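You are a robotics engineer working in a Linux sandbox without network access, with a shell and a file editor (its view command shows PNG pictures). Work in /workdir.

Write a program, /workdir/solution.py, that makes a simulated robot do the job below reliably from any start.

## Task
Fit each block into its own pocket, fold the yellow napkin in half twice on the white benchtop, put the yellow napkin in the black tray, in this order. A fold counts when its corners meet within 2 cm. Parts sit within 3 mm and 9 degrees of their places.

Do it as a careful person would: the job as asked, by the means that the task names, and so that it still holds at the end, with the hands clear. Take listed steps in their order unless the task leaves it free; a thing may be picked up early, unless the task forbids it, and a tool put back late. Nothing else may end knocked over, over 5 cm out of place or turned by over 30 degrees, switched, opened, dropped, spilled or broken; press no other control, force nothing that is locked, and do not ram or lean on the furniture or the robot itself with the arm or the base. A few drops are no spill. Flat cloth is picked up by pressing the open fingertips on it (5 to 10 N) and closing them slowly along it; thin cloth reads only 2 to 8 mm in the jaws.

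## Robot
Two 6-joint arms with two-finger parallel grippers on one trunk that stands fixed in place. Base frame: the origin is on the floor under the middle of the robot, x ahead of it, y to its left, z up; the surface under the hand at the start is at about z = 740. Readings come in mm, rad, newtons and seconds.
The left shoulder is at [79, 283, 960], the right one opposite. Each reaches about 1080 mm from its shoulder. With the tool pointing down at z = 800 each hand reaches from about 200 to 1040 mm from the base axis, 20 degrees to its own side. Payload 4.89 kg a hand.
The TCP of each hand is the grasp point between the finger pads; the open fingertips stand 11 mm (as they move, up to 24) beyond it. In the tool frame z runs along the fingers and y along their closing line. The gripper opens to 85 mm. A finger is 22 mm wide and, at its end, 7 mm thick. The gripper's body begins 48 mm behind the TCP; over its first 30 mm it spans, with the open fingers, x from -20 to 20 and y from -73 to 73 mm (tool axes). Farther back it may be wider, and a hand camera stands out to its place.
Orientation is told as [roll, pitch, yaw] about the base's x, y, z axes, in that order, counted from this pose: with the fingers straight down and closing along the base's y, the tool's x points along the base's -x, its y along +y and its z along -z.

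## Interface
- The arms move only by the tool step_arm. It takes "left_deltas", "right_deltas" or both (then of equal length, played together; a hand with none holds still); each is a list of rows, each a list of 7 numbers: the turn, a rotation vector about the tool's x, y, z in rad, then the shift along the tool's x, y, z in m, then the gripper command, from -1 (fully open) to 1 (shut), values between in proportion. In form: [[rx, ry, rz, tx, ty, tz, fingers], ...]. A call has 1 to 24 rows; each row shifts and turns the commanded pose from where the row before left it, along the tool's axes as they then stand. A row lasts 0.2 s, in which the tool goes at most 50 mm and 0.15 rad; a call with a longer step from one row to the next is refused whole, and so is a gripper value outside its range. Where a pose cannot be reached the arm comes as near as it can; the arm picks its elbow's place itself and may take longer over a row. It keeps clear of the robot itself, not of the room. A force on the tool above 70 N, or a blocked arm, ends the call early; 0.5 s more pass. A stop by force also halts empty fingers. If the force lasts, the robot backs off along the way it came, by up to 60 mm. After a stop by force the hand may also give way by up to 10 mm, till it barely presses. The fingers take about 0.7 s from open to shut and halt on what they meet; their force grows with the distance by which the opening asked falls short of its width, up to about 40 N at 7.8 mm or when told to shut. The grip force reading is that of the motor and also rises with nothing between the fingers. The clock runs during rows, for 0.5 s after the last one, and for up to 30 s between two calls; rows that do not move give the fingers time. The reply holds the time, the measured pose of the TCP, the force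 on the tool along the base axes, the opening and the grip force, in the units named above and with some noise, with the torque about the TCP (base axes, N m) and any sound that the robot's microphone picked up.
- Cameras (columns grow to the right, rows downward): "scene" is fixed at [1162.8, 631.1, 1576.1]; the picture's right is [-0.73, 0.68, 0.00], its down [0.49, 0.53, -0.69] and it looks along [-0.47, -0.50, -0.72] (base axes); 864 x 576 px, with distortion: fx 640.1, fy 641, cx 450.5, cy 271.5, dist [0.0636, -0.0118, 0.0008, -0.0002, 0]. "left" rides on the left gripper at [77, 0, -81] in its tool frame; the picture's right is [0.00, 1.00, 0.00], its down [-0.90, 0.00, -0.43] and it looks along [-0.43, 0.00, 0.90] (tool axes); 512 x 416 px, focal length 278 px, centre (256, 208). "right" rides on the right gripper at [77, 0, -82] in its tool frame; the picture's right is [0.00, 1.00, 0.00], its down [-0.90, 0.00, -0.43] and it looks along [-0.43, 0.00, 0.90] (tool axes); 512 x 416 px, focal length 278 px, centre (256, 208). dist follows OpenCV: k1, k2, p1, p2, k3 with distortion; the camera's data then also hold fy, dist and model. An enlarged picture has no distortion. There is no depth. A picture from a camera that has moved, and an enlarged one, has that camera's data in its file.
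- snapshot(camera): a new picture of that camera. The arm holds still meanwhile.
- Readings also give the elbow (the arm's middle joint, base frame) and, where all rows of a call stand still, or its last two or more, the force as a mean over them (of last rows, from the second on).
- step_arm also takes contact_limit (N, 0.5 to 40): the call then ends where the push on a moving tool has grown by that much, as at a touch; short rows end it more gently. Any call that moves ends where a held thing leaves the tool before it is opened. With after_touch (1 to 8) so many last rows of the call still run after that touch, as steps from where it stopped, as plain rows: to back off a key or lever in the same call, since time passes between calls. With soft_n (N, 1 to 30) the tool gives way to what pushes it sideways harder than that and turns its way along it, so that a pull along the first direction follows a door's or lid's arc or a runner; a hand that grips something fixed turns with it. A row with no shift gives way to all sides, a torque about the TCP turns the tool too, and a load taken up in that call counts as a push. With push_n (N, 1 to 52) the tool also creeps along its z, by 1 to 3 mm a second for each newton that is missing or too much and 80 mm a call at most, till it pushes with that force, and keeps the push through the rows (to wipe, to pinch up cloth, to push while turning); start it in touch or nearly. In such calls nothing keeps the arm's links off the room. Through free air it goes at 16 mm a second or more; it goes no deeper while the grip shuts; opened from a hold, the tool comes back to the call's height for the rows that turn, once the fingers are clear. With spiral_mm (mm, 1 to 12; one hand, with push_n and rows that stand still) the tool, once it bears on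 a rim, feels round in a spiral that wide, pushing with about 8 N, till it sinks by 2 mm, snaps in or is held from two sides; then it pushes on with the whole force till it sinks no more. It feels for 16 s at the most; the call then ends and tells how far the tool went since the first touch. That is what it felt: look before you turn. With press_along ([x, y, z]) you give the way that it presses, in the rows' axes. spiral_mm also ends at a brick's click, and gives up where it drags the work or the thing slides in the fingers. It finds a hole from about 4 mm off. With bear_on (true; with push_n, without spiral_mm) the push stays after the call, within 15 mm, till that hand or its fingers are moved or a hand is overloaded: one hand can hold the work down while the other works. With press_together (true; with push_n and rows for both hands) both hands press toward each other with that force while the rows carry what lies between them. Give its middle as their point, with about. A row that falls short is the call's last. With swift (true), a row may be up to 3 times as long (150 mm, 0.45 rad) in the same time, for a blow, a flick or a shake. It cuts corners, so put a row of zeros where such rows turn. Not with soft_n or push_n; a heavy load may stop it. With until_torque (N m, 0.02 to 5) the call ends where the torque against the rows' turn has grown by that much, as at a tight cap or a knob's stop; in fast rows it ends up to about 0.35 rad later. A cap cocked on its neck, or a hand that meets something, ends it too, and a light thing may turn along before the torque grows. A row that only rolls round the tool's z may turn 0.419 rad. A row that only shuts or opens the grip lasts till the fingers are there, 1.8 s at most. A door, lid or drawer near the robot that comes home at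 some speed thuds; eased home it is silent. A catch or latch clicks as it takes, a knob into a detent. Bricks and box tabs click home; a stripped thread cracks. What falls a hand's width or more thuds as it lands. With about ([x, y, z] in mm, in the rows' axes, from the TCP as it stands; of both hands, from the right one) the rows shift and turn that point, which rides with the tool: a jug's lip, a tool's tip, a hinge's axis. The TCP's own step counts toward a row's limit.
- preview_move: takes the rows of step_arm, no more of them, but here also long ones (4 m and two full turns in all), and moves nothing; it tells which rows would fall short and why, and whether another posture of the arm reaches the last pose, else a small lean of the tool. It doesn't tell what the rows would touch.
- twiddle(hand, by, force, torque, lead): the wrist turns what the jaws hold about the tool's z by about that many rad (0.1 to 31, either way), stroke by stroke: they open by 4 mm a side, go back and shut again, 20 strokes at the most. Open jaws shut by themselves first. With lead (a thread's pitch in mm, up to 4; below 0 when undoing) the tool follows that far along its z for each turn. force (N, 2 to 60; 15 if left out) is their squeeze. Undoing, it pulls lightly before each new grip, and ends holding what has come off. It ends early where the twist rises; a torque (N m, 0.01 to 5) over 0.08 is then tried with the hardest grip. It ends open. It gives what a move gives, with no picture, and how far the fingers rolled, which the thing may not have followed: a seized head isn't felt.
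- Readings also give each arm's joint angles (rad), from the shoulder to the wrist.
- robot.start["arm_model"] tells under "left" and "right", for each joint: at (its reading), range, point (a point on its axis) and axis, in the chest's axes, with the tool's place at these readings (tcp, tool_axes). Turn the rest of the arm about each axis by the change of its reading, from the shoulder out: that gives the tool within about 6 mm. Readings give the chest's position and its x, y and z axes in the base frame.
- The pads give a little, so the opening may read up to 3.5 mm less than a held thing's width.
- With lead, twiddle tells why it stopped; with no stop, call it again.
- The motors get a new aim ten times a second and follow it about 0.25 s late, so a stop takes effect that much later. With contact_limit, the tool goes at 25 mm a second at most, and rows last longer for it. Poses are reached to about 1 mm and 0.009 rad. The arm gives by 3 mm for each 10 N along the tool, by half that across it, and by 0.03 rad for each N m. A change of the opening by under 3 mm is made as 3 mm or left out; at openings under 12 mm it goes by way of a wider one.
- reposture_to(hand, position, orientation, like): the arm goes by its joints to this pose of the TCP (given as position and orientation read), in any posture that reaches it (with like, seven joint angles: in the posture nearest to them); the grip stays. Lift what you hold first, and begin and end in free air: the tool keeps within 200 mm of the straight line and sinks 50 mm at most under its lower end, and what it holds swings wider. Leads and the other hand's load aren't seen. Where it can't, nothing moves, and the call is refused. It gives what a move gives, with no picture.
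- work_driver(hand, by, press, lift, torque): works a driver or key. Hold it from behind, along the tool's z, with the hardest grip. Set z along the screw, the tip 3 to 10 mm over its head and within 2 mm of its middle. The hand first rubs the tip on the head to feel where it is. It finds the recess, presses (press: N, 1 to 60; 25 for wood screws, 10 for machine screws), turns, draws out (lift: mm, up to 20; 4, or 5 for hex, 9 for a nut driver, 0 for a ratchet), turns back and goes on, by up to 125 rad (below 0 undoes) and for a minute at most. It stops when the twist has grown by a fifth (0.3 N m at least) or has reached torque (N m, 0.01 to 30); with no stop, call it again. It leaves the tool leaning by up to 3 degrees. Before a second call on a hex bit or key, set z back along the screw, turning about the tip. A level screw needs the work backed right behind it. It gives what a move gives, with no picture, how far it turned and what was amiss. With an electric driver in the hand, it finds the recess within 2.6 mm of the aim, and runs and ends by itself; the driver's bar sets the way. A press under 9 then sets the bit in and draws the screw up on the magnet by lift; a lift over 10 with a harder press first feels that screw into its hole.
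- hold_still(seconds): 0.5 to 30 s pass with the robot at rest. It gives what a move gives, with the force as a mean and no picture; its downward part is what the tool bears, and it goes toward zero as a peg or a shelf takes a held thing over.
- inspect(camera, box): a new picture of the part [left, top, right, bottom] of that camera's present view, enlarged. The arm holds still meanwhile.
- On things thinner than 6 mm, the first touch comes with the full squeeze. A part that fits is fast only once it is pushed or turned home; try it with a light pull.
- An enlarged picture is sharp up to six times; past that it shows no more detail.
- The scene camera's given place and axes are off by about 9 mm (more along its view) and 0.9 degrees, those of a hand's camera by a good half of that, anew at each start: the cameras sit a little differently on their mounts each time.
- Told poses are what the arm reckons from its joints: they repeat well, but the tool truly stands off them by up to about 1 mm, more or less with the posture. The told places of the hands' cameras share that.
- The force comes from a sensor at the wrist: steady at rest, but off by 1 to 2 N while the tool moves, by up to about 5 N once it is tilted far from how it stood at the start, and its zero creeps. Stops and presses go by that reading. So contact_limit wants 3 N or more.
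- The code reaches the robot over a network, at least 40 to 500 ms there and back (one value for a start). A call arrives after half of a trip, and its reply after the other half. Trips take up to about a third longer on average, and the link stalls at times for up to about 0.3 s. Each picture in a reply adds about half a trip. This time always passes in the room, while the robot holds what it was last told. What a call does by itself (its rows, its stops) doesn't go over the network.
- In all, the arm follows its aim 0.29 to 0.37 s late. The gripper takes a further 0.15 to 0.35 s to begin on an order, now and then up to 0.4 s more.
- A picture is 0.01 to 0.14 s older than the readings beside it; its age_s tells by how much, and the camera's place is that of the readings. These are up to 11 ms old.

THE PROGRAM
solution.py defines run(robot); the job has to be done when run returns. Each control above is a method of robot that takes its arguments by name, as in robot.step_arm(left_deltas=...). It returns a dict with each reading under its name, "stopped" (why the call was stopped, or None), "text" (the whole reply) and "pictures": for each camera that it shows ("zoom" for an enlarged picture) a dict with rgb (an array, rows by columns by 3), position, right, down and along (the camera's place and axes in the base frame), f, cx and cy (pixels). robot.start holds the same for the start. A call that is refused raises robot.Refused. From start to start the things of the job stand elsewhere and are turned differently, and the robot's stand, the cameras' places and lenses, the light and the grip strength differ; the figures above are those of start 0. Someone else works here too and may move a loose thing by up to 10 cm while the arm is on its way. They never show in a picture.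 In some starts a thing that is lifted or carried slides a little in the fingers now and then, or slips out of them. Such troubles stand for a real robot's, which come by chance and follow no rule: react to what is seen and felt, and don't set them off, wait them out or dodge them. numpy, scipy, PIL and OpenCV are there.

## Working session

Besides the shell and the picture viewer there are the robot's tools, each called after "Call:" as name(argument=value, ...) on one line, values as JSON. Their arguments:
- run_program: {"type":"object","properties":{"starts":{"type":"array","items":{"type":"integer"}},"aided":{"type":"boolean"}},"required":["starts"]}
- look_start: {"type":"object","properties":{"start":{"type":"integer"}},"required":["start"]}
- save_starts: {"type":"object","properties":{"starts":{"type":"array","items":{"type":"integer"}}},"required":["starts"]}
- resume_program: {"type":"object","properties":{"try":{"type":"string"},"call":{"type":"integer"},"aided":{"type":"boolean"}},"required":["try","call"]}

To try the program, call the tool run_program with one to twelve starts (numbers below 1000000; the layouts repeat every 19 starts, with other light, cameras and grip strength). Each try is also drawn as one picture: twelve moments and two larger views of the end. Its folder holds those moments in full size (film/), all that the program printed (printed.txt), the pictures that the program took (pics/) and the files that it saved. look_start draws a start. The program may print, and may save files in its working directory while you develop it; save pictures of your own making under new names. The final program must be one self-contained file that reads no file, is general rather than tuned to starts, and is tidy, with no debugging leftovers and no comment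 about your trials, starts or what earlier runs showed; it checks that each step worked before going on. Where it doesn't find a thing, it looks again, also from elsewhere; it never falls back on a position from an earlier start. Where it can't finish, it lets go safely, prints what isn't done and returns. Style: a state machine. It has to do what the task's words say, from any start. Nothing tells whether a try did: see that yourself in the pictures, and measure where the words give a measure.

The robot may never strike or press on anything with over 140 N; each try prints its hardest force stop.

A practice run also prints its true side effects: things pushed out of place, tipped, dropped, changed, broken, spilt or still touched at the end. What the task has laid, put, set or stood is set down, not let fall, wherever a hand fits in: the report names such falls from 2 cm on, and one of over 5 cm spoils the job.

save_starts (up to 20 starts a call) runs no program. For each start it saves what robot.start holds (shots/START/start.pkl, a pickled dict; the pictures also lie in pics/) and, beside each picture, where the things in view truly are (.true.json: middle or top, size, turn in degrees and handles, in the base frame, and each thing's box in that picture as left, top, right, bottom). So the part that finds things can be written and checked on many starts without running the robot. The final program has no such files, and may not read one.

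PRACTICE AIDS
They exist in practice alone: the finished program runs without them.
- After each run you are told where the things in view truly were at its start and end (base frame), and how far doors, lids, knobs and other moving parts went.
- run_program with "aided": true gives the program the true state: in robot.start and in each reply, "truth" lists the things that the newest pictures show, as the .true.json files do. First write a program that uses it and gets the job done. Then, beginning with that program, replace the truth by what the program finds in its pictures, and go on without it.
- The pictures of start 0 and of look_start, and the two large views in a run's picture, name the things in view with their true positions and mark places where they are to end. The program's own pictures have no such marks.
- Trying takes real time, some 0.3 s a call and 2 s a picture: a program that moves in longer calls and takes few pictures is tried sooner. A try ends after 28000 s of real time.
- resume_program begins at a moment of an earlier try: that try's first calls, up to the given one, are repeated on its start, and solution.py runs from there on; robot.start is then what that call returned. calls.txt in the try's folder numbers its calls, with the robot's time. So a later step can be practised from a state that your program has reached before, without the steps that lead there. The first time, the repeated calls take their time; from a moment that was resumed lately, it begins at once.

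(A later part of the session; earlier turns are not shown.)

```bash
cd /workdir && wc -l src/*.py && cat src/p8*.py
```

```text
   507 src/p1_core.py
    78 src/p2_parts.py
   346 src/p3_sight.py
   103 src/p4_grips.py
   333 src/p5_napkin_sight.py
   218 src/p6_survey.py
   184 src/p7_blocks.py
   577 src/p8_napkin.py
   298 src/p9_job.py
  2644 total
# ---------------------------------------------------------------- handling the napkin

SPREAD_OPENING = 38.0
FOLD_OPENING = 50.0
SLIDE_OPENING = 76.0
PINCH_INSET = 18.0
HEM_INSET = 36.0
PINCH_FORCE = 7.0
FOLD_FORCE = 12.0
HALF_LENGTH = 333.0
QUARTER_SIDE = 164.0
OVERHANGS = {HALF_LENGTH: 24.0, QUARTER_SIDE: 26.0}
EDGE_PITCHES = (0.85, 0.75, 0.62)
FINGER_HALF = 11.0
FRONT_MARGIN = 22.0
ACROSS = -np.pi / 2
AWAY, TOWARD = 1, -1
FOLD_LEANS = (0.0, 0.15, 0.3, 0.4)
ANY_LEAN = (0.0, 0.2, -0.2, 0.38, -0.38, 0.52, -0.55)

Spot = namedtuple("Spot", "index place cornered worth")
Pair = namedtuple("Pair", "merit first second whole")
Hold = namedtuple("Hold", "yaw pitch")
Station = namedtuple("Station", "middle line span height tilt", defaults=(0.0,))
Grasp = namedtuple("Grasp", "cost places line holds opening")


def tips_at(place, height, yaw, pitch, opening=0.0):
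    """The pose with the fingertips' lower edge at a height over a place on the bench."""
    tip = at_height(place, BENCH_Z + height + FINGER_HALF * abs(np.sin(pitch)))
    return tool_pose(tip, yaw, pitch).backed(tip_reach(opening))


def pitched(origin, run, height, pitch, twist, opening=0.0):
    """The pose of a hand that points down and along a frame's x, one finger over the other,
    with its lower pad's end at a run and a height."""
    axes = turn(0, -pitch) @ turn(np.pi / 2 + twist) @ FINGERS_DOWN
    tip = np.array([run, 0, height]) + opening / 2 * np.array([np.cos(pitch), 0, np.sin(pitch)])
    return origin @ Frame(tip, axes).backed(tip_reach(opening))


def scooping(ledge, pitch, twist):
    """The opening and the poses with which the lower finger goes under cloth that droops over a ledge and lifts it."""
    depth = min(34, FULL_OPENING * np.sin(pitch) - 17)
    opening = min(FULL_OPENING, (depth + 22) / np.sin(pitch))
    deepest = -5 - 12 * (EDGE_PITCHES[0] - pitch), -depth
    path = (-45, 90), (-38, 10 - depth), (-26, -depth), deepest, (-9, -12), (-2, 10)
    return opening, [pitched(ledge, run, height, pitch, twist, opening) for run, height in path]


def station_at(left, right, height=0.0):
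    return Station((left + right)[:2] / 2, heading(right - left), float(length((right - left)[:2])), height)


def lift_to(here, start):
    """Stations that lift cloth straight up and take it to the one from which it is laid down."""
    height, turning = min(start.height, 215), wrap(start.line - here.line)
    return [Station(here.middle + (start.middle - here.middle) * t, here.line + turning * t, here.span,
                    height + (start.height - height) * min(1, 2 * t)) for t in (0, 0.25, 0.5, 0.75, 1)]


def tip_of(arm):
    return arm.pose.backed(-tip_reach(arm.opening)).p


def pinch_spots(scene):
    """Places just inside the outline that are worth a pinch: the ends of hems and other points that stick out."""
    cloth = scene.napkin
    outline, count = cloth.outline, len(cloth.outline)
    inner = cloth.plan.places[cloth.depth >= PINCH_INSET]
    marks = [(int(length(outline - hem.points[end]).argmin()), cornered, 1.0)
             for hem in cloth.hems for end, cornered in zip((0, -1), hem.cornered)]
    bend = cloth.bends(10)
    peaks = np.flatnonzero((bend > 0.55) & (bend == ndimage.maximum_filter1d(bend, 15, mode="wrap")))
    marks += [(int(k), False, 0.5) for k in peaks]
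    marks += [(k, False, -0.5) for k in range(0, count, 6)]
    spots = []
    for index, cornered, worth in sorted(marks, key=lambda mark: (-mark[1], -mark[2])):
        if all(min((index - s.index) % count, (s.index - index) % count) > 8 for s in spots):
            spots.append(Spot(index, inner[length(inner - outline[index]).argmin()], cornered, worth))
    return [spot for spot in spots if scene.inland(spot.place) > 16]


def spreading_pairs(scene, rumpled, random, doubt):
    """Pairs of places to take the napkin by, with their merits: best are those far apart along one hem,
    and away from the rumpled places at which it was last held. The cloth lies to the left of the line
    from the first place to the second."""
    cloth = scene.napkin
    count = len(cloth.outline)
    on_hem = np.zeros(count, bool)
    for hem in cloth.hems:
        on_hem[length(cloth.outline[:, None] - hem.points).argmin(0)] = True
    spots, pairs = pinch_spots(scene), []
    luck = {spot.index: doubt * random.standard_normal() - 60 * any(length(spot.place - p) < 60 for p in rumpled)
            for spot in spots}
    for a in spots:
        for b in spots:
            arc = np.arange(a.index, a.index + (b.index - a.index) % count) % count
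            chord = length(cloth.outline[a.index] - cloth.outline[b.index])
            if length(a.place - b.place) > 95 and len(arc) * OUTLINE_STEP < 1.35 * NAPKIN_SIDE:
                straight = chord / (len(arc) * OUTLINE_STEP)
                merit = min(chord, NAPKIN_SIDE) * (0.3 + 0.7 * on_hem[arc].mean()) * straight ** 1.5
                merit += 25 * (a.worth + b.worth) + 35 * (a.cornered + b.cornered) - 3 * max(0, chord - NAPKIN_SIDE - 5)
                whole = chord > 0.85 * NAPKIN_SIDE and straight > 0.9 and on_hem[arc].mean() > 0.5
                pairs.append(Pair(merit + luck[a.index] + luck[b.index], a.place, b.place, whole))
    return pairs


class NapkinHands:
    """The hands at work on the napkin. A station tells where they are: the middle between their
    fingertips, the heading of the line from the left one to the right one, their distance and height,
    and their tilt about that line."""

    def __init__(self, rig, scene):
        self.rig, self.scene = rig, scene
        self.holds = {}
        self.let_go_at = {}

    # Planning

    def room_at(self, places, half):
        """The room between the things on the bench and a rectangle of cloth at each of some places."""
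        return (np.abs(places[:, None] - self.scene.obstacles()[:, :2]) - half).max(2).min(1)

    def lane(self):
        """The middle of the clearest square of bench at its front edge, and the room round a napkin there."""
        x = self.scene.front + FRONT_MARGIN + NAPKIN_SIDE / 2
        places = np.array([(x, y) for y in np.arange(-300, 120, 2.0)])
        room = self.room_at(places, NAPKIN_SIDE / 2)
        best = (np.minimum(room, 30) - 0.04 * np.abs(places[:, 1])).argmax()
        return places[best], room[best]

    def turning_place(self, near):
        """A place at which the halved napkin has room to be turned round on the bench."""
        radius, front = np.hypot(NAPKIN_SIDE / 2, NAPKIN_SIDE / 4), self.scene.front
        places = np.array([(front + x, y) for x in (160, 170, 180, 190) for y in np.arange(-300, 160, 4.0)])
        room = length(places[:, None] - self.scene.obstacles()[:, :2]).min(1) - radius
        return places[(np.minimum(room, 6) + 0.3 * places[:, 0] - 0.02 * np.abs(places[:, 1] - near[1])).argmax()]

    def poses(self, station, holds=None, leaning=True):
        poses = {}
        along = towards(station.line)
        for arm, hold in (holds or self.holds).items():
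            place = station.middle - arm.side * along * station.span / 2
            pose = tips_at(place, station.height, station.line + hold.yaw, hold.pitch)
            tip = pose.backed(-tip_reach(0)).p
            pose = Frame(tip, spin(station.tilt * at_height(along, 0))) @ pose.shifted(-tip)
            poses[arm] = arm.leaning_out(pose, tip) if leaning else pose
        return poses

    def hold_options(self, arm, place, line, stations, opening, swings, leans):
        """The holds that a hand can take at a place and keep through some stations, with their costs and
        poses. A swing turns the closing line from square to the hands' line; a lean tips the hand outward."""
        obstacles = self.scene.obstacles()
        options = []
        for swing, flip, lean in product(swings, (0, 1), leans):
            hold = Hold(((arm is self.rig.right) + flip) * np.pi + swing, lean if flip else -lean)
            pose = tips_at(place, 0, line + hold.yaw, hold.pitch, opening)
            if not arm.reaches(pose, pose.raised(70)) or hand_room(pose.raised(5), opening, obstacles, True) < 4:
                continue
            later = [self.poses(station, {arm: hold})[arm] for station in stations]
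            wound = [arm.angles(p)[0] - arm.angles(pose)[0] - wrap(s.line - line) for p, s in zip(later, stations)]
            if arm.reaches(*later) and np.abs(wound).max() < 1.5 and hand_room(later[-1].raised(5), 25, obstacles) > 2:
                strain = length(rotvec_of(later[-1].R.T @ self.poses(stations[-1], {arm: hold}, False)[arm].R))
                cost = abs(lean - leans[0]) + 0.6 * abs(swing) + 0.1 * flip + 3 * strain
                options.append((cost, hold, [pose] + later))
        return options

    def plan_grasp(self, places, stations, opening, swings, leans):
        """The easiest way for the two hands to pinch two places and go through some stations, or None."""
        left, right = self.rig.arms
        line = heading(places[right] - places[left])
        if abs(wrap(line - ACROSS)) > 2.0:
            return None
        if stations[0].height > 100:
            stations = lift_to(station_at(places[left], places[right]), stations[0])[:3] + stations
        options = [self.hold_options(arm, places[arm], line, stations, opening, swings, leans) for arm in (left, right)]
        pairs = sorted(((a[0] + b[0] + 0.2 * (a[1].pitch != b[1].pitch), a, b) for a, b in product(*options)),
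                       key=lambda pair: pair[0])
        for cost, a, b in pairs[:400]:
            if all(self.rig.arm_gap({left: p, right: q}) > 14 for p, q in zip(a[2], b[2])):
                return Grasp(cost, places, line, {left: a[1], right: b[1]}, opening)
        return None

    def trail(self, end, drop, way, run_up=105):
        """Stations that lay hanging cloth down behind the hands. Going away from the robot they draw it
        up over the bench's front edge, so that its lower hem cannot tuck under; coming toward the robot
        they have a run-up for that."""
        front, x = self.scene.front, end.middle[0]
        if way == AWAY:
            path = [(front - 45, drop + 45, 0), (front - 45, drop - 45, 0),
                    (front + 0.2 * drop, 0.85 * (drop - 45), 0.3), (front + 0.6 * drop, 0.4 * drop, 0.7)]
        else:
            back = x + drop + run_up - 50
            path = [(back, drop + 45, 0), (back, drop + 10, 0), (x + drop - 60, drop - 60, 0)]
        path += [(x - way * 45, 40, 1), (x - way * 12, end.height + 10, 1)] if end.height < 30 else []
        path += [(x, end.height, 1)]
        return [end._replace(middle=np.array([x, end.middle[1]]), height=height, tilt=end.tilt * share)
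                for x, height, share in path]

    # Taking hold and letting go

    def together(self):
        """The holding hands, in groups that can press in one call."""
        return [[arm for arm, hold in self.holds.items() if hold.pitch == pitch]
                for pitch in {hold.pitch for hold in self.holds.values()}]

    def touch_down(self, poses):
        """Lower the fingertips on to the cloth."""
        for _ in range(3):
            touched = self.rig.move({arm: [pose.raised(-8)] for arm, pose in poses.items()}, step=5, contact_limit=4)
            height = max(arm.pose.p[2] - pose.p[2] for arm, pose in poses.items())
            if height < 12 or max(arm.force[2] for arm in poses) > 3:
                break
        if not touched or height > 18:
            raise Trouble(f"the fingertips came to rest {height:.0f} mm over the bench")

    def approach(self, grasp):
        """Bring the hands over the places of a grasp; gives their poses on the bench."""
        rig = self.rig
        poses = {arm: tips_at(grasp.places[arm], 0, grasp.line + hold.yaw, hold.pitch, grasp.opening)
                 for arm, hold in grasp.holds.items()}
        for arm in poses:
            arm.order = grasp.opening
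        if len(poses) == 2:
            rig.travel_both({arm: pose.raised(70) for arm, pose in poses.items()})
        else:
            rig.travel(*next((arm, pose.raised(70)) for arm, pose in poses.items()))
        rig.go({arm: [pose.raised(35)] for arm, pose in poses.items()}, step=20, rest=2)
        self.holds = dict(grasp.holds)
        return poses

    def press(self, poses, force):
        """Press the fingertips on the cloth, and roll each hand till its two fingers bear alike.
        Gives the options that keep the press."""
        free = {arm: arm.torque[0] for arm in poses}
        self.touch_down(poses)
        options = dict(push_n=force, press_along=straight_down(next(iter(poses.values()))))
        self.rig.play({arm: [arm.still()] * 3 for arm in poses}, **options)
        rolls = dict.fromkeys(poses, 0.0)
        for _ in range(8):
            rows = {}
            for arm in poses:
                bias = (arm.torque[0] - free[arm]) / (force * (arm.opening + 7) / 2000)
                momentum = rolls[arm] if bias * np.sign(rolls[arm]) > 0.8 else 0
                rolls[arm] = 0.008 * bias + momentum if abs(bias) > 0.35 else 0
                tip = Frame(tip_of(arm), spin(rolls[arm] * arm.pose.R[:, 0]))
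                rows[arm] = [arm.row(arm.pose, tip @ arm.pose.shifted(-tip.p)), arm.still(), arm.still()]
            if not any(rolls.values()):
                break
            self.rig.play(rows, **options)
        return options

    def close_along(self, arms, pressing):
        """Shut the fingers slowly while they press, going on where a finger's sticking and slipping ends the call."""
        for _ in range(4):
            rows = {arm: [] for arm in arms}
            for order, arm in product((*np.arange(max(arm.opening for arm in arms) - 1, 12.4, -6.25), 0, 0), arms):
                arm.order = min(order, arm.opening)
                rows[arm].append(arm.still())
            if not self.rig.play(rows, **pressing):
                break

    def pinch(self, grasp, force):
        """Press the open fingertips on the cloth and close them slowly along it."""
        poses = self.approach(grasp)
        for arms in self.together():
            self.close_along(arms, self.press({arm: poses[arm] for arm in arms}, force))
        self.check_held()

    def edge_hold(self, ledge, pitches=EDGE_PITCHES):
        """The pitch and the twist with which the right hand can get under cloth at a ledge, or None."""
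        arm = self.rig.right
        twists = sorted((0, np.pi), key=lambda twist: abs(arm.posture(pitched(ledge, 0, 0, 0, twist)).twist))
        for pitch, twist in product(pitches, twists):
            arm.order, poses = scooping(ledge, pitch, twist)
            if self.rig.allows(arm, self.rig.crossing(arm, poses[0]) + poses[1:]):
                return pitch, twist
< truncated lines 290-327 >
...   """Draw the hands away from the cloth, by a shift and back along their fingers, and lift them."""
        clear = {arm: arm.pose.backed(back).shifted(shift) for arm in self.holds}
        paths = {arm: [pose, pose.raised(100 - shift[2])] for arm, pose in clear.items()}
        self.let_go_at = {arm: tip_of(arm)[:2] for arm in self.holds}
        self.holds = {}
        if self.rig.move(paths, step=(10, 35)):
            self.rig.go(paths, step=(10, 35))

    # Carrying

    def station(self):
        a, b = (tip_of(arm) for arm in self.rig.arms)
        return station_at(a, b, (a[2] + b[2]) / 2 - BENCH_Z)

    def paths(self, stations):
        poses = [self.poses(station) for station in stations]
        return {arm: [pose[arm] for pose in poses] for arm in self.holds}

    def carry(self, stations, step=20):
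        self.rig.go(self.paths(stations), step)
        self.check_held()

    def hang(self, here, start):
        stations = lift_to(here, start)
        self.carry([here._replace(height=max(here.height, 0) + 20), stations[0]], step=(10, 20))
        self.carry(stations[1:], step=25)

    def draw_taut(self, station, most):
        """Move the hands apart, to some distance at the most, till the cloth pulls; gives their distance."""
        def pull():
            return (self.rig.left.force - self.rig.right.force)[:2] @ towards(station.line) / 2

        slack = pull()
        for _ in range(3):
            stopped = self.rig.move(self.paths([station._replace(span=most)]), 5, contact_limit=3.5)
            self.check_held()
            if not stopped or pull() - slack > 1.0:
                break
        return self.station().span

    # The steps

    def plan_spread(self, pairs):
        """The best grasp for spreading, its stations, the way in which they trail the cloth, and the most
        cloth that can be between the hands. A whole hem should trail on the side on which the napkin lay,
        or else it ends up curled over."""
        left, right = self.rig.arms
        lane, _ = self.lane()
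        choices = []
        for pair, way, kept in product(pairs, (AWAY, TOWARD), (True, False)):
            ends = np.array([pair.first, pair.second])
            inset = HEM_INSET if pair.whole and kept else PINCH_INSET
            along = unit(pair.second - pair.first)
            ends += (inset - PINCH_INSET) * left_of(along) + 5 * np.array([along, -along])
            places = dict(zip((right, left) if (way == AWAY) == kept else (left, right), ends))
            merit = pair.merit + 20 * (way == AWAY) + kept * (60 if pair.whole else 10)
            run_ups = ((0, 105), (25, 40)) if way == TOWARD else ((0, 105),)
            choices += [(merit - cost, places, inset, way, run_up, pair.whole) for cost, run_up in run_ups]
        for _, places, inset, way, run_up, whole in sorted(choices, key=lambda choice: -choice[0])[:300]:
            middle = lane + (way * (NAPKIN_SIDE / 2 - inset - 9) - 9, 0)
            end = Station(middle, ACROSS, NAPKIN_SIDE - 2 * PINCH_INSET, inset + 10)
            stations = self.trail(end, NAPKIN_SIDE - inset, way, run_up)
            narrow = max(length(places[left] - places[right]), 170)
            first = stations[0]
            checked = [first._replace(span=narrow), first, end._replace(span=narrow), end._replace(height=5)]
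            grasp = self.plan_grasp(places, checked, SPREAD_OPENING, (0, 0.4, -0.4, 0.8, -0.8), ANY_LEAN)
            if grasp:
                return grasp, stations, way, NAPKIN_SIDE + (-32 if whole else 10)
        return None

    def spread(self, grasp, stations, way, most):
        """Take the napkin by two places, draw it taut between them, and trail it on to the bench."""
        self.pinch(grasp, PINCH_FORCE)
        here = self.station()
        over_bench = stations[0]._replace(middle=np.maximum(stations[0].middle, (self.scene.front + 90, -np.inf)))
        self.hang(here._replace(span=here.span - 10), over_bench)
        span = min(self.draw_taut(over_bench, most) - 8, stations[0].span + 4)
        stations = [station._replace(span=span) for station in stations]
        self.carry(stations)
        self.lay_hem(stations[-1], way)

    def plan_tug(self, ends, by):
        """A grasp with which one hand holds the cloth down at one of two places while the other draws
        the other place away from it, the last one if there is room; and that other hand. Or None."""
        plans = []
        for backward, puller, reach in product((0, 1), self.rig.arms, (1.0, 0.6)):
            anchor, place = ends[::-1] if backward else ends
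            way = unit(place - anchor)
            end = place + by * way
            cramped = min(self.scene.inland(end), self.room_at(end[None], 0)[0]) < 20
            places = {puller: place, self.rig.other(puller): place + max(reach * length(place - anchor), 150) * -way}
            left, right = (places[arm] + (arm is puller) * by * way for arm in self.rig.arms)
            stations = [station_at(left, right, 99), station_at(left, right)]
            grasp = self.plan_grasp(places, stations, 0.0, (0, 0.8, -0.8, 1.57, -1.57), ANY_LEAN)
            if grasp:
                cost = grasp.cost + abs(grasp.holds[puller].pitch) + 3 * (1 - reach) + 2 * backward + 5 * cramped
                plans.append((cost, grasp, puller))
        return min(plans, key=lambda plan: plan[0])[1:] if plans else None

    def tug(self, grasp, puller, by):
        """Smooth the cloth between the two hands' shut fingers."""
        rig, holder = self.rig, self.rig.other(puller)
        way = at_height(unit(grasp.places[puller] - grasp.places[holder]), 0)
        poses = self.approach(grasp)
        self.touch_down(poses)
        rig.play({holder: [holder.still()] * 3}, push_n=14, bear_on=True, press_along=straight_down(holder.pose))
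        count = int(by / 6) + 2
        rows = [puller.still()] * 3 + [puller.row(puller.pose, puller.pose.shifted(way * by / count))] * count
        rig.play({puller: rows + [puller.still()]}, push_n=9, press_along=straight_down(puller.pose))
        self.withdraw(25 * UP)

    def halving_stations(self, span):
        """Stations that lay the hanging halves down with their hems near the bench's front edge."""
        drop = (NAPKIN_SIDE - FOLD_OPENING) / 2 + 5
        end = np.array([self.scene.front + FRONT_MARGIN + 12 + drop, self.lane()[0][1]])
        return self.trail(Station(end, ACROSS, span, 12, -0.45), drop, AWAY)

    def plan_fold(self, first, second):
        """A grasp at the two ends of the first fold, for the left and the right hand, or None."""
        stations = self.halving_stations(length(first - second))
        places = dict(zip(self.rig.arms, (first, second)))
        return self.plan_grasp(places, [stations[0], stations[-1]], FOLD_OPENING, (0,), FOLD_LEANS)

    def fold(self, grasp):
        """Lift the napkin by the line of the fold so that its halves hang together, and trail it down."""
        self.pinch(grasp, FOLD_FORCE)
        here = self.station()
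        start = self.halving_stations(here.span)[0]
        self.hang(here, start)
        self.carry(self.halving_stations(self.draw_taut(start, NAPKIN_SIDE - 22) - 4), step=15)
        self.rig.set_fingers({arm: 22 for arm in self.holds})
        self.withdraw(np.array([FOLD_OPENING / 2, 0, 6]))

    def slide(self, place, stops):
        """Press on the folded napkin at a place and slide it through some stops (x, y and the angle turned so far)."""
        arm, stops, angle = self.rig.right, np.array([(*place, 0), *stops]), stops[-1][2]
        grasp = Grasp(0.0, {arm: place}, np.copysign(np.pi / 2, angle) - angle, {arm: Hold(0.0, 0.0)}, SLIDE_OPENING)
        pressing = self.press(self.approach(grasp), 9)
        poses = [arm.pose]
        for a, b in zip(stops, stops[1:]):
            count = int(max(length((b - a)[:2]) / 8, abs((b - a)[2]) / 0.09)) + 2
            poses += [Frame(arm.pose.p + at_height(step[:2] - place, 0), turn(1.03 * step[2]) @ arm.pose.R)
                      for step in np.linspace(a, b, count)[1:]]
        self.rig.play({arm: [arm.row(a, b) for a, b in zip(poses, poses[1:])] + [arm.still()]}, **pressing)
        self.withdraw(20 * UP)

    def find_ledge(self, y, depth):
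        """A frame on the bench's edge, with its x pointing inland, at which a folded napkin of some depth can be taken:
        at the front, or, if the robot's stand leaves no room for that, at the side beyond the tray."""
        scene = self.scene
        if scene.side is None:
            middles = np.array([(scene.front + depth / 2, y + aside) for aside in (0, 40, -40, 80, -80, 120)])
            roomy = middles[self.room_at(middles, (depth / 2 + 15, NAPKIN_SIDE / 4)) > 15]
            for pitch, (_, y) in product(EDGE_PITCHES, roomy):
                ledge = Frame((scene.front, y, BENCH_Z))
                if self.edge_hold(ledge, (pitch,)):
                    return ledge
            scene.find_side()
        return Frame((scene.tray.p[0] + BEHIND_TRAY, scene.side, BENCH_Z), turn(np.pi / 2))

    def slide_to(self, ledge, far, depth):
        """Slide a folded napkin of some depth, given the frame of its far end, till its near end overhangs
        a ledge; gives the angle turned."""
        place, goal = far.carry((-depth / 2, 0, 0))[:2], ledge.carry((depth / 2 - OVERHANGS[depth], 0, 0))[:2]
        angle, stops = wrap(ledge.yaw - far.yaw), []
        if depth == HALF_LENGTH and abs(angle) > 0.3:
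            stops = [(*self.turning_place(place), turned) for turned in (0, angle)]
        if ledge.yaw and goal[0] - place[0] > 50:
            past_tray = self.scene.tray.p[1] + TRAY_HALF + depth / 2 + 20
            stops += [(x, past_tray, angle) for x in (place[0], goal[0])]
        self.slide(place, stops + [(*goal, angle)])
        return angle

    def fold_over(self, ledge, far):
        """Take the halved napkin's overhanging end and roll it over on to the far end. A low start keeps the corners
        from flopping back, and a higher finish keeps the upper half from dragging the lower one along."""
        arm, near = self.rig.right, ledge.local(far.carry((-HALF_LENGTH, 0, 0)))
        pitch, twist = self.take_edge(ledge @ Frame((0, near[1], 0)), least=1.0)
        path = [(-283, 35, min(pitch, 0.5)), (-263, 50, 0.1), (-228, 50, -0.3), (-178, 45, -0.45), (-123, 58, -0.45),
                (-78, 70, -0.45), (-42, 62, -0.45), (-18, 40, -0.45), (-2, 18, -0.45)]
        poses = [pitched(far, run + near[0] + 2, height, lean, twist) for run, height, lean in path]
        self.rig.go({arm: [arm.leaning_out(pose, pose.backed(-tip_reach(0)).p) for pose in poses]}, step=10, rest=1)
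        self.check_held(least=1.0)
        self.let_edge_go(5 * far.R[:, 0])

    def stow(self, ledge, far):
        """Take all layers of the folded napkin at their overhanging hems, and trail it down in the tray."""
        rig, arm, half = self.rig, self.rig.right, NAPKIN_SIDE / 4
        here = ledge @ Frame((0, ledge.local(far.carry((-QUARTER_SIDE, 0, 0)))[1], 0))
        _, twist = self.take_edge(here, least=2.0)
        rig.go({arm: [pitched(here, 10, 80, 0.55, twist), pitched(here, 60, 2 * half + 35, 0.3, twist)]}, step=12)
        path = [(half + 15, 2 * half + 35, 0.3), (half + 5, 2 * half - 10, 0.3), (0.45 * half, 1.45 * half, 0.45),
                (60 - half, 55, 0.6), (27 - half, 20, 0.6)]
        for quarters in (0, 1, -1, 2):
            lined_up = self.scene.tray @ Frame((0, 0, 0), turn(ledge.yaw + quarters * np.pi / 2))
            poses = [pitched(lined_up, *point, twist) for point in path]
            if rig.allows(arm, poses + [poses[-1].backed(30)]):
                rig.go({arm: poses[:2]}, step=20, rest=2)
                self.check_held(least=2.0)
                rig.go({arm: poses[2:]}, step=10, rest=1)
                self.let_edge_go()
                return
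        raise Trouble("the right hand cannot lay the napkin in the tray")

    def shift_tray(self, by):
        """Draw the tray sideways with the shut fingers against the inside of its wall."""
        rig, arm, tray = self.rig, self.rig.right, self.scene.tray
        side = np.sign(by)
        start = tips_at(tray.p[:2] + (0, side * (TRAY_HALF - 32)), TRAY_FLOOR + 8, 0, 0)
        arm.order = 0
        rig.travel(arm, start.raised(45))
        if rig.move({arm: [start]}, step=5, contact_limit=5):
            rig.go({arm: [arm.pose.raised(60)]})
            raise Trouble("the fingers met something over the tray")
        end = start.shifted((0, by + side * 19, 0))
        rig.go({arm: [end, end.shifted((0, -side * 10, 0)), end.shifted((0, -side * 10, 110))]}, step=(5, 10, 35))
        self.scene.tray = tray.shifted((0, by, 0))

    def lone_trail(self, arm):
        """Stations along a diagonal of the lane for cloth that hangs from one hand."""
        middle, half = self.lane()[0], np.array([130.0, arm.side * 130.0])
        path = (1, 470), (1, 430), (-0.6, 70), (-0.9, 40)
        return [Station(middle + share * half, ACROSS, 0, height) for share, height in path]

    def lay_from_one_hand(self, arm):
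        """Let the napkin hang from one hand, and trail it on to the bench."""
        stations, tip = self.lone_trail(arm), tip_of(arm)
        self.carry([Station(tip[:2], ACROSS, 0, max(260, tip[2] - BENCH_Z))] + stations, step=25)
        self.lay_hem(stations[-1], TOWARD)

    def shake_out(self, places):
        """Lift the napkin by the first of some places that a hand can pinch, so that it falls open."""
        for place, arm in product(places, self.rig.arms[::-1]):
            stations = self.lone_trail(arm)[::3]
            swings = 0, 0.8, -0.8, 1.57
            options = self.hold_options(arm, place, ACROSS, stations, SPREAD_OPENING, swings, ANY_LEAN[:5])
            if options:
                cost, hold, _ = min(options, key=lambda option: option[0])
                self.rig.park(self.rig.other(arm))
                self.pinch(Grasp(cost, {arm: place}, ACROSS, {arm: hold}, SPREAD_OPENING), PINCH_FORCE)
                self.lay_from_one_hand(arm)
                return
        raise Trouble("no place of the napkin can be pinched")

    def put_down(self):
        """Set down whatever cloth the hands still hold, and lift them."""
        rig = self.rig
        holding = [arm for arm in self.holds if 0.2 < arm.opening < 14]
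        if holding and tip_of(holding[0])[2] > BENCH_Z + 60:
            arm, other = holding[0], rig.other(holding[0])
            if other in self.holds:
                rig.set_fingers({other: SPREAD_OPENING})
                rig.go({other: [other.pose.raised(40).shifted((0, other.side * 80, 0))]})
                rig.park(other)
            yaw, pitch, _ = tool_angles(arm.pose)
            self.holds = {arm: Hold(yaw - ACROSS, pitch)}
            self.lay_from_one_hand(arm)
        elif self.holds:
            rig.set_fingers({arm: max(arm.opening, SPREAD_OPENING) for arm in self.holds})
            self.withdraw(0 * UP, back=35)
```

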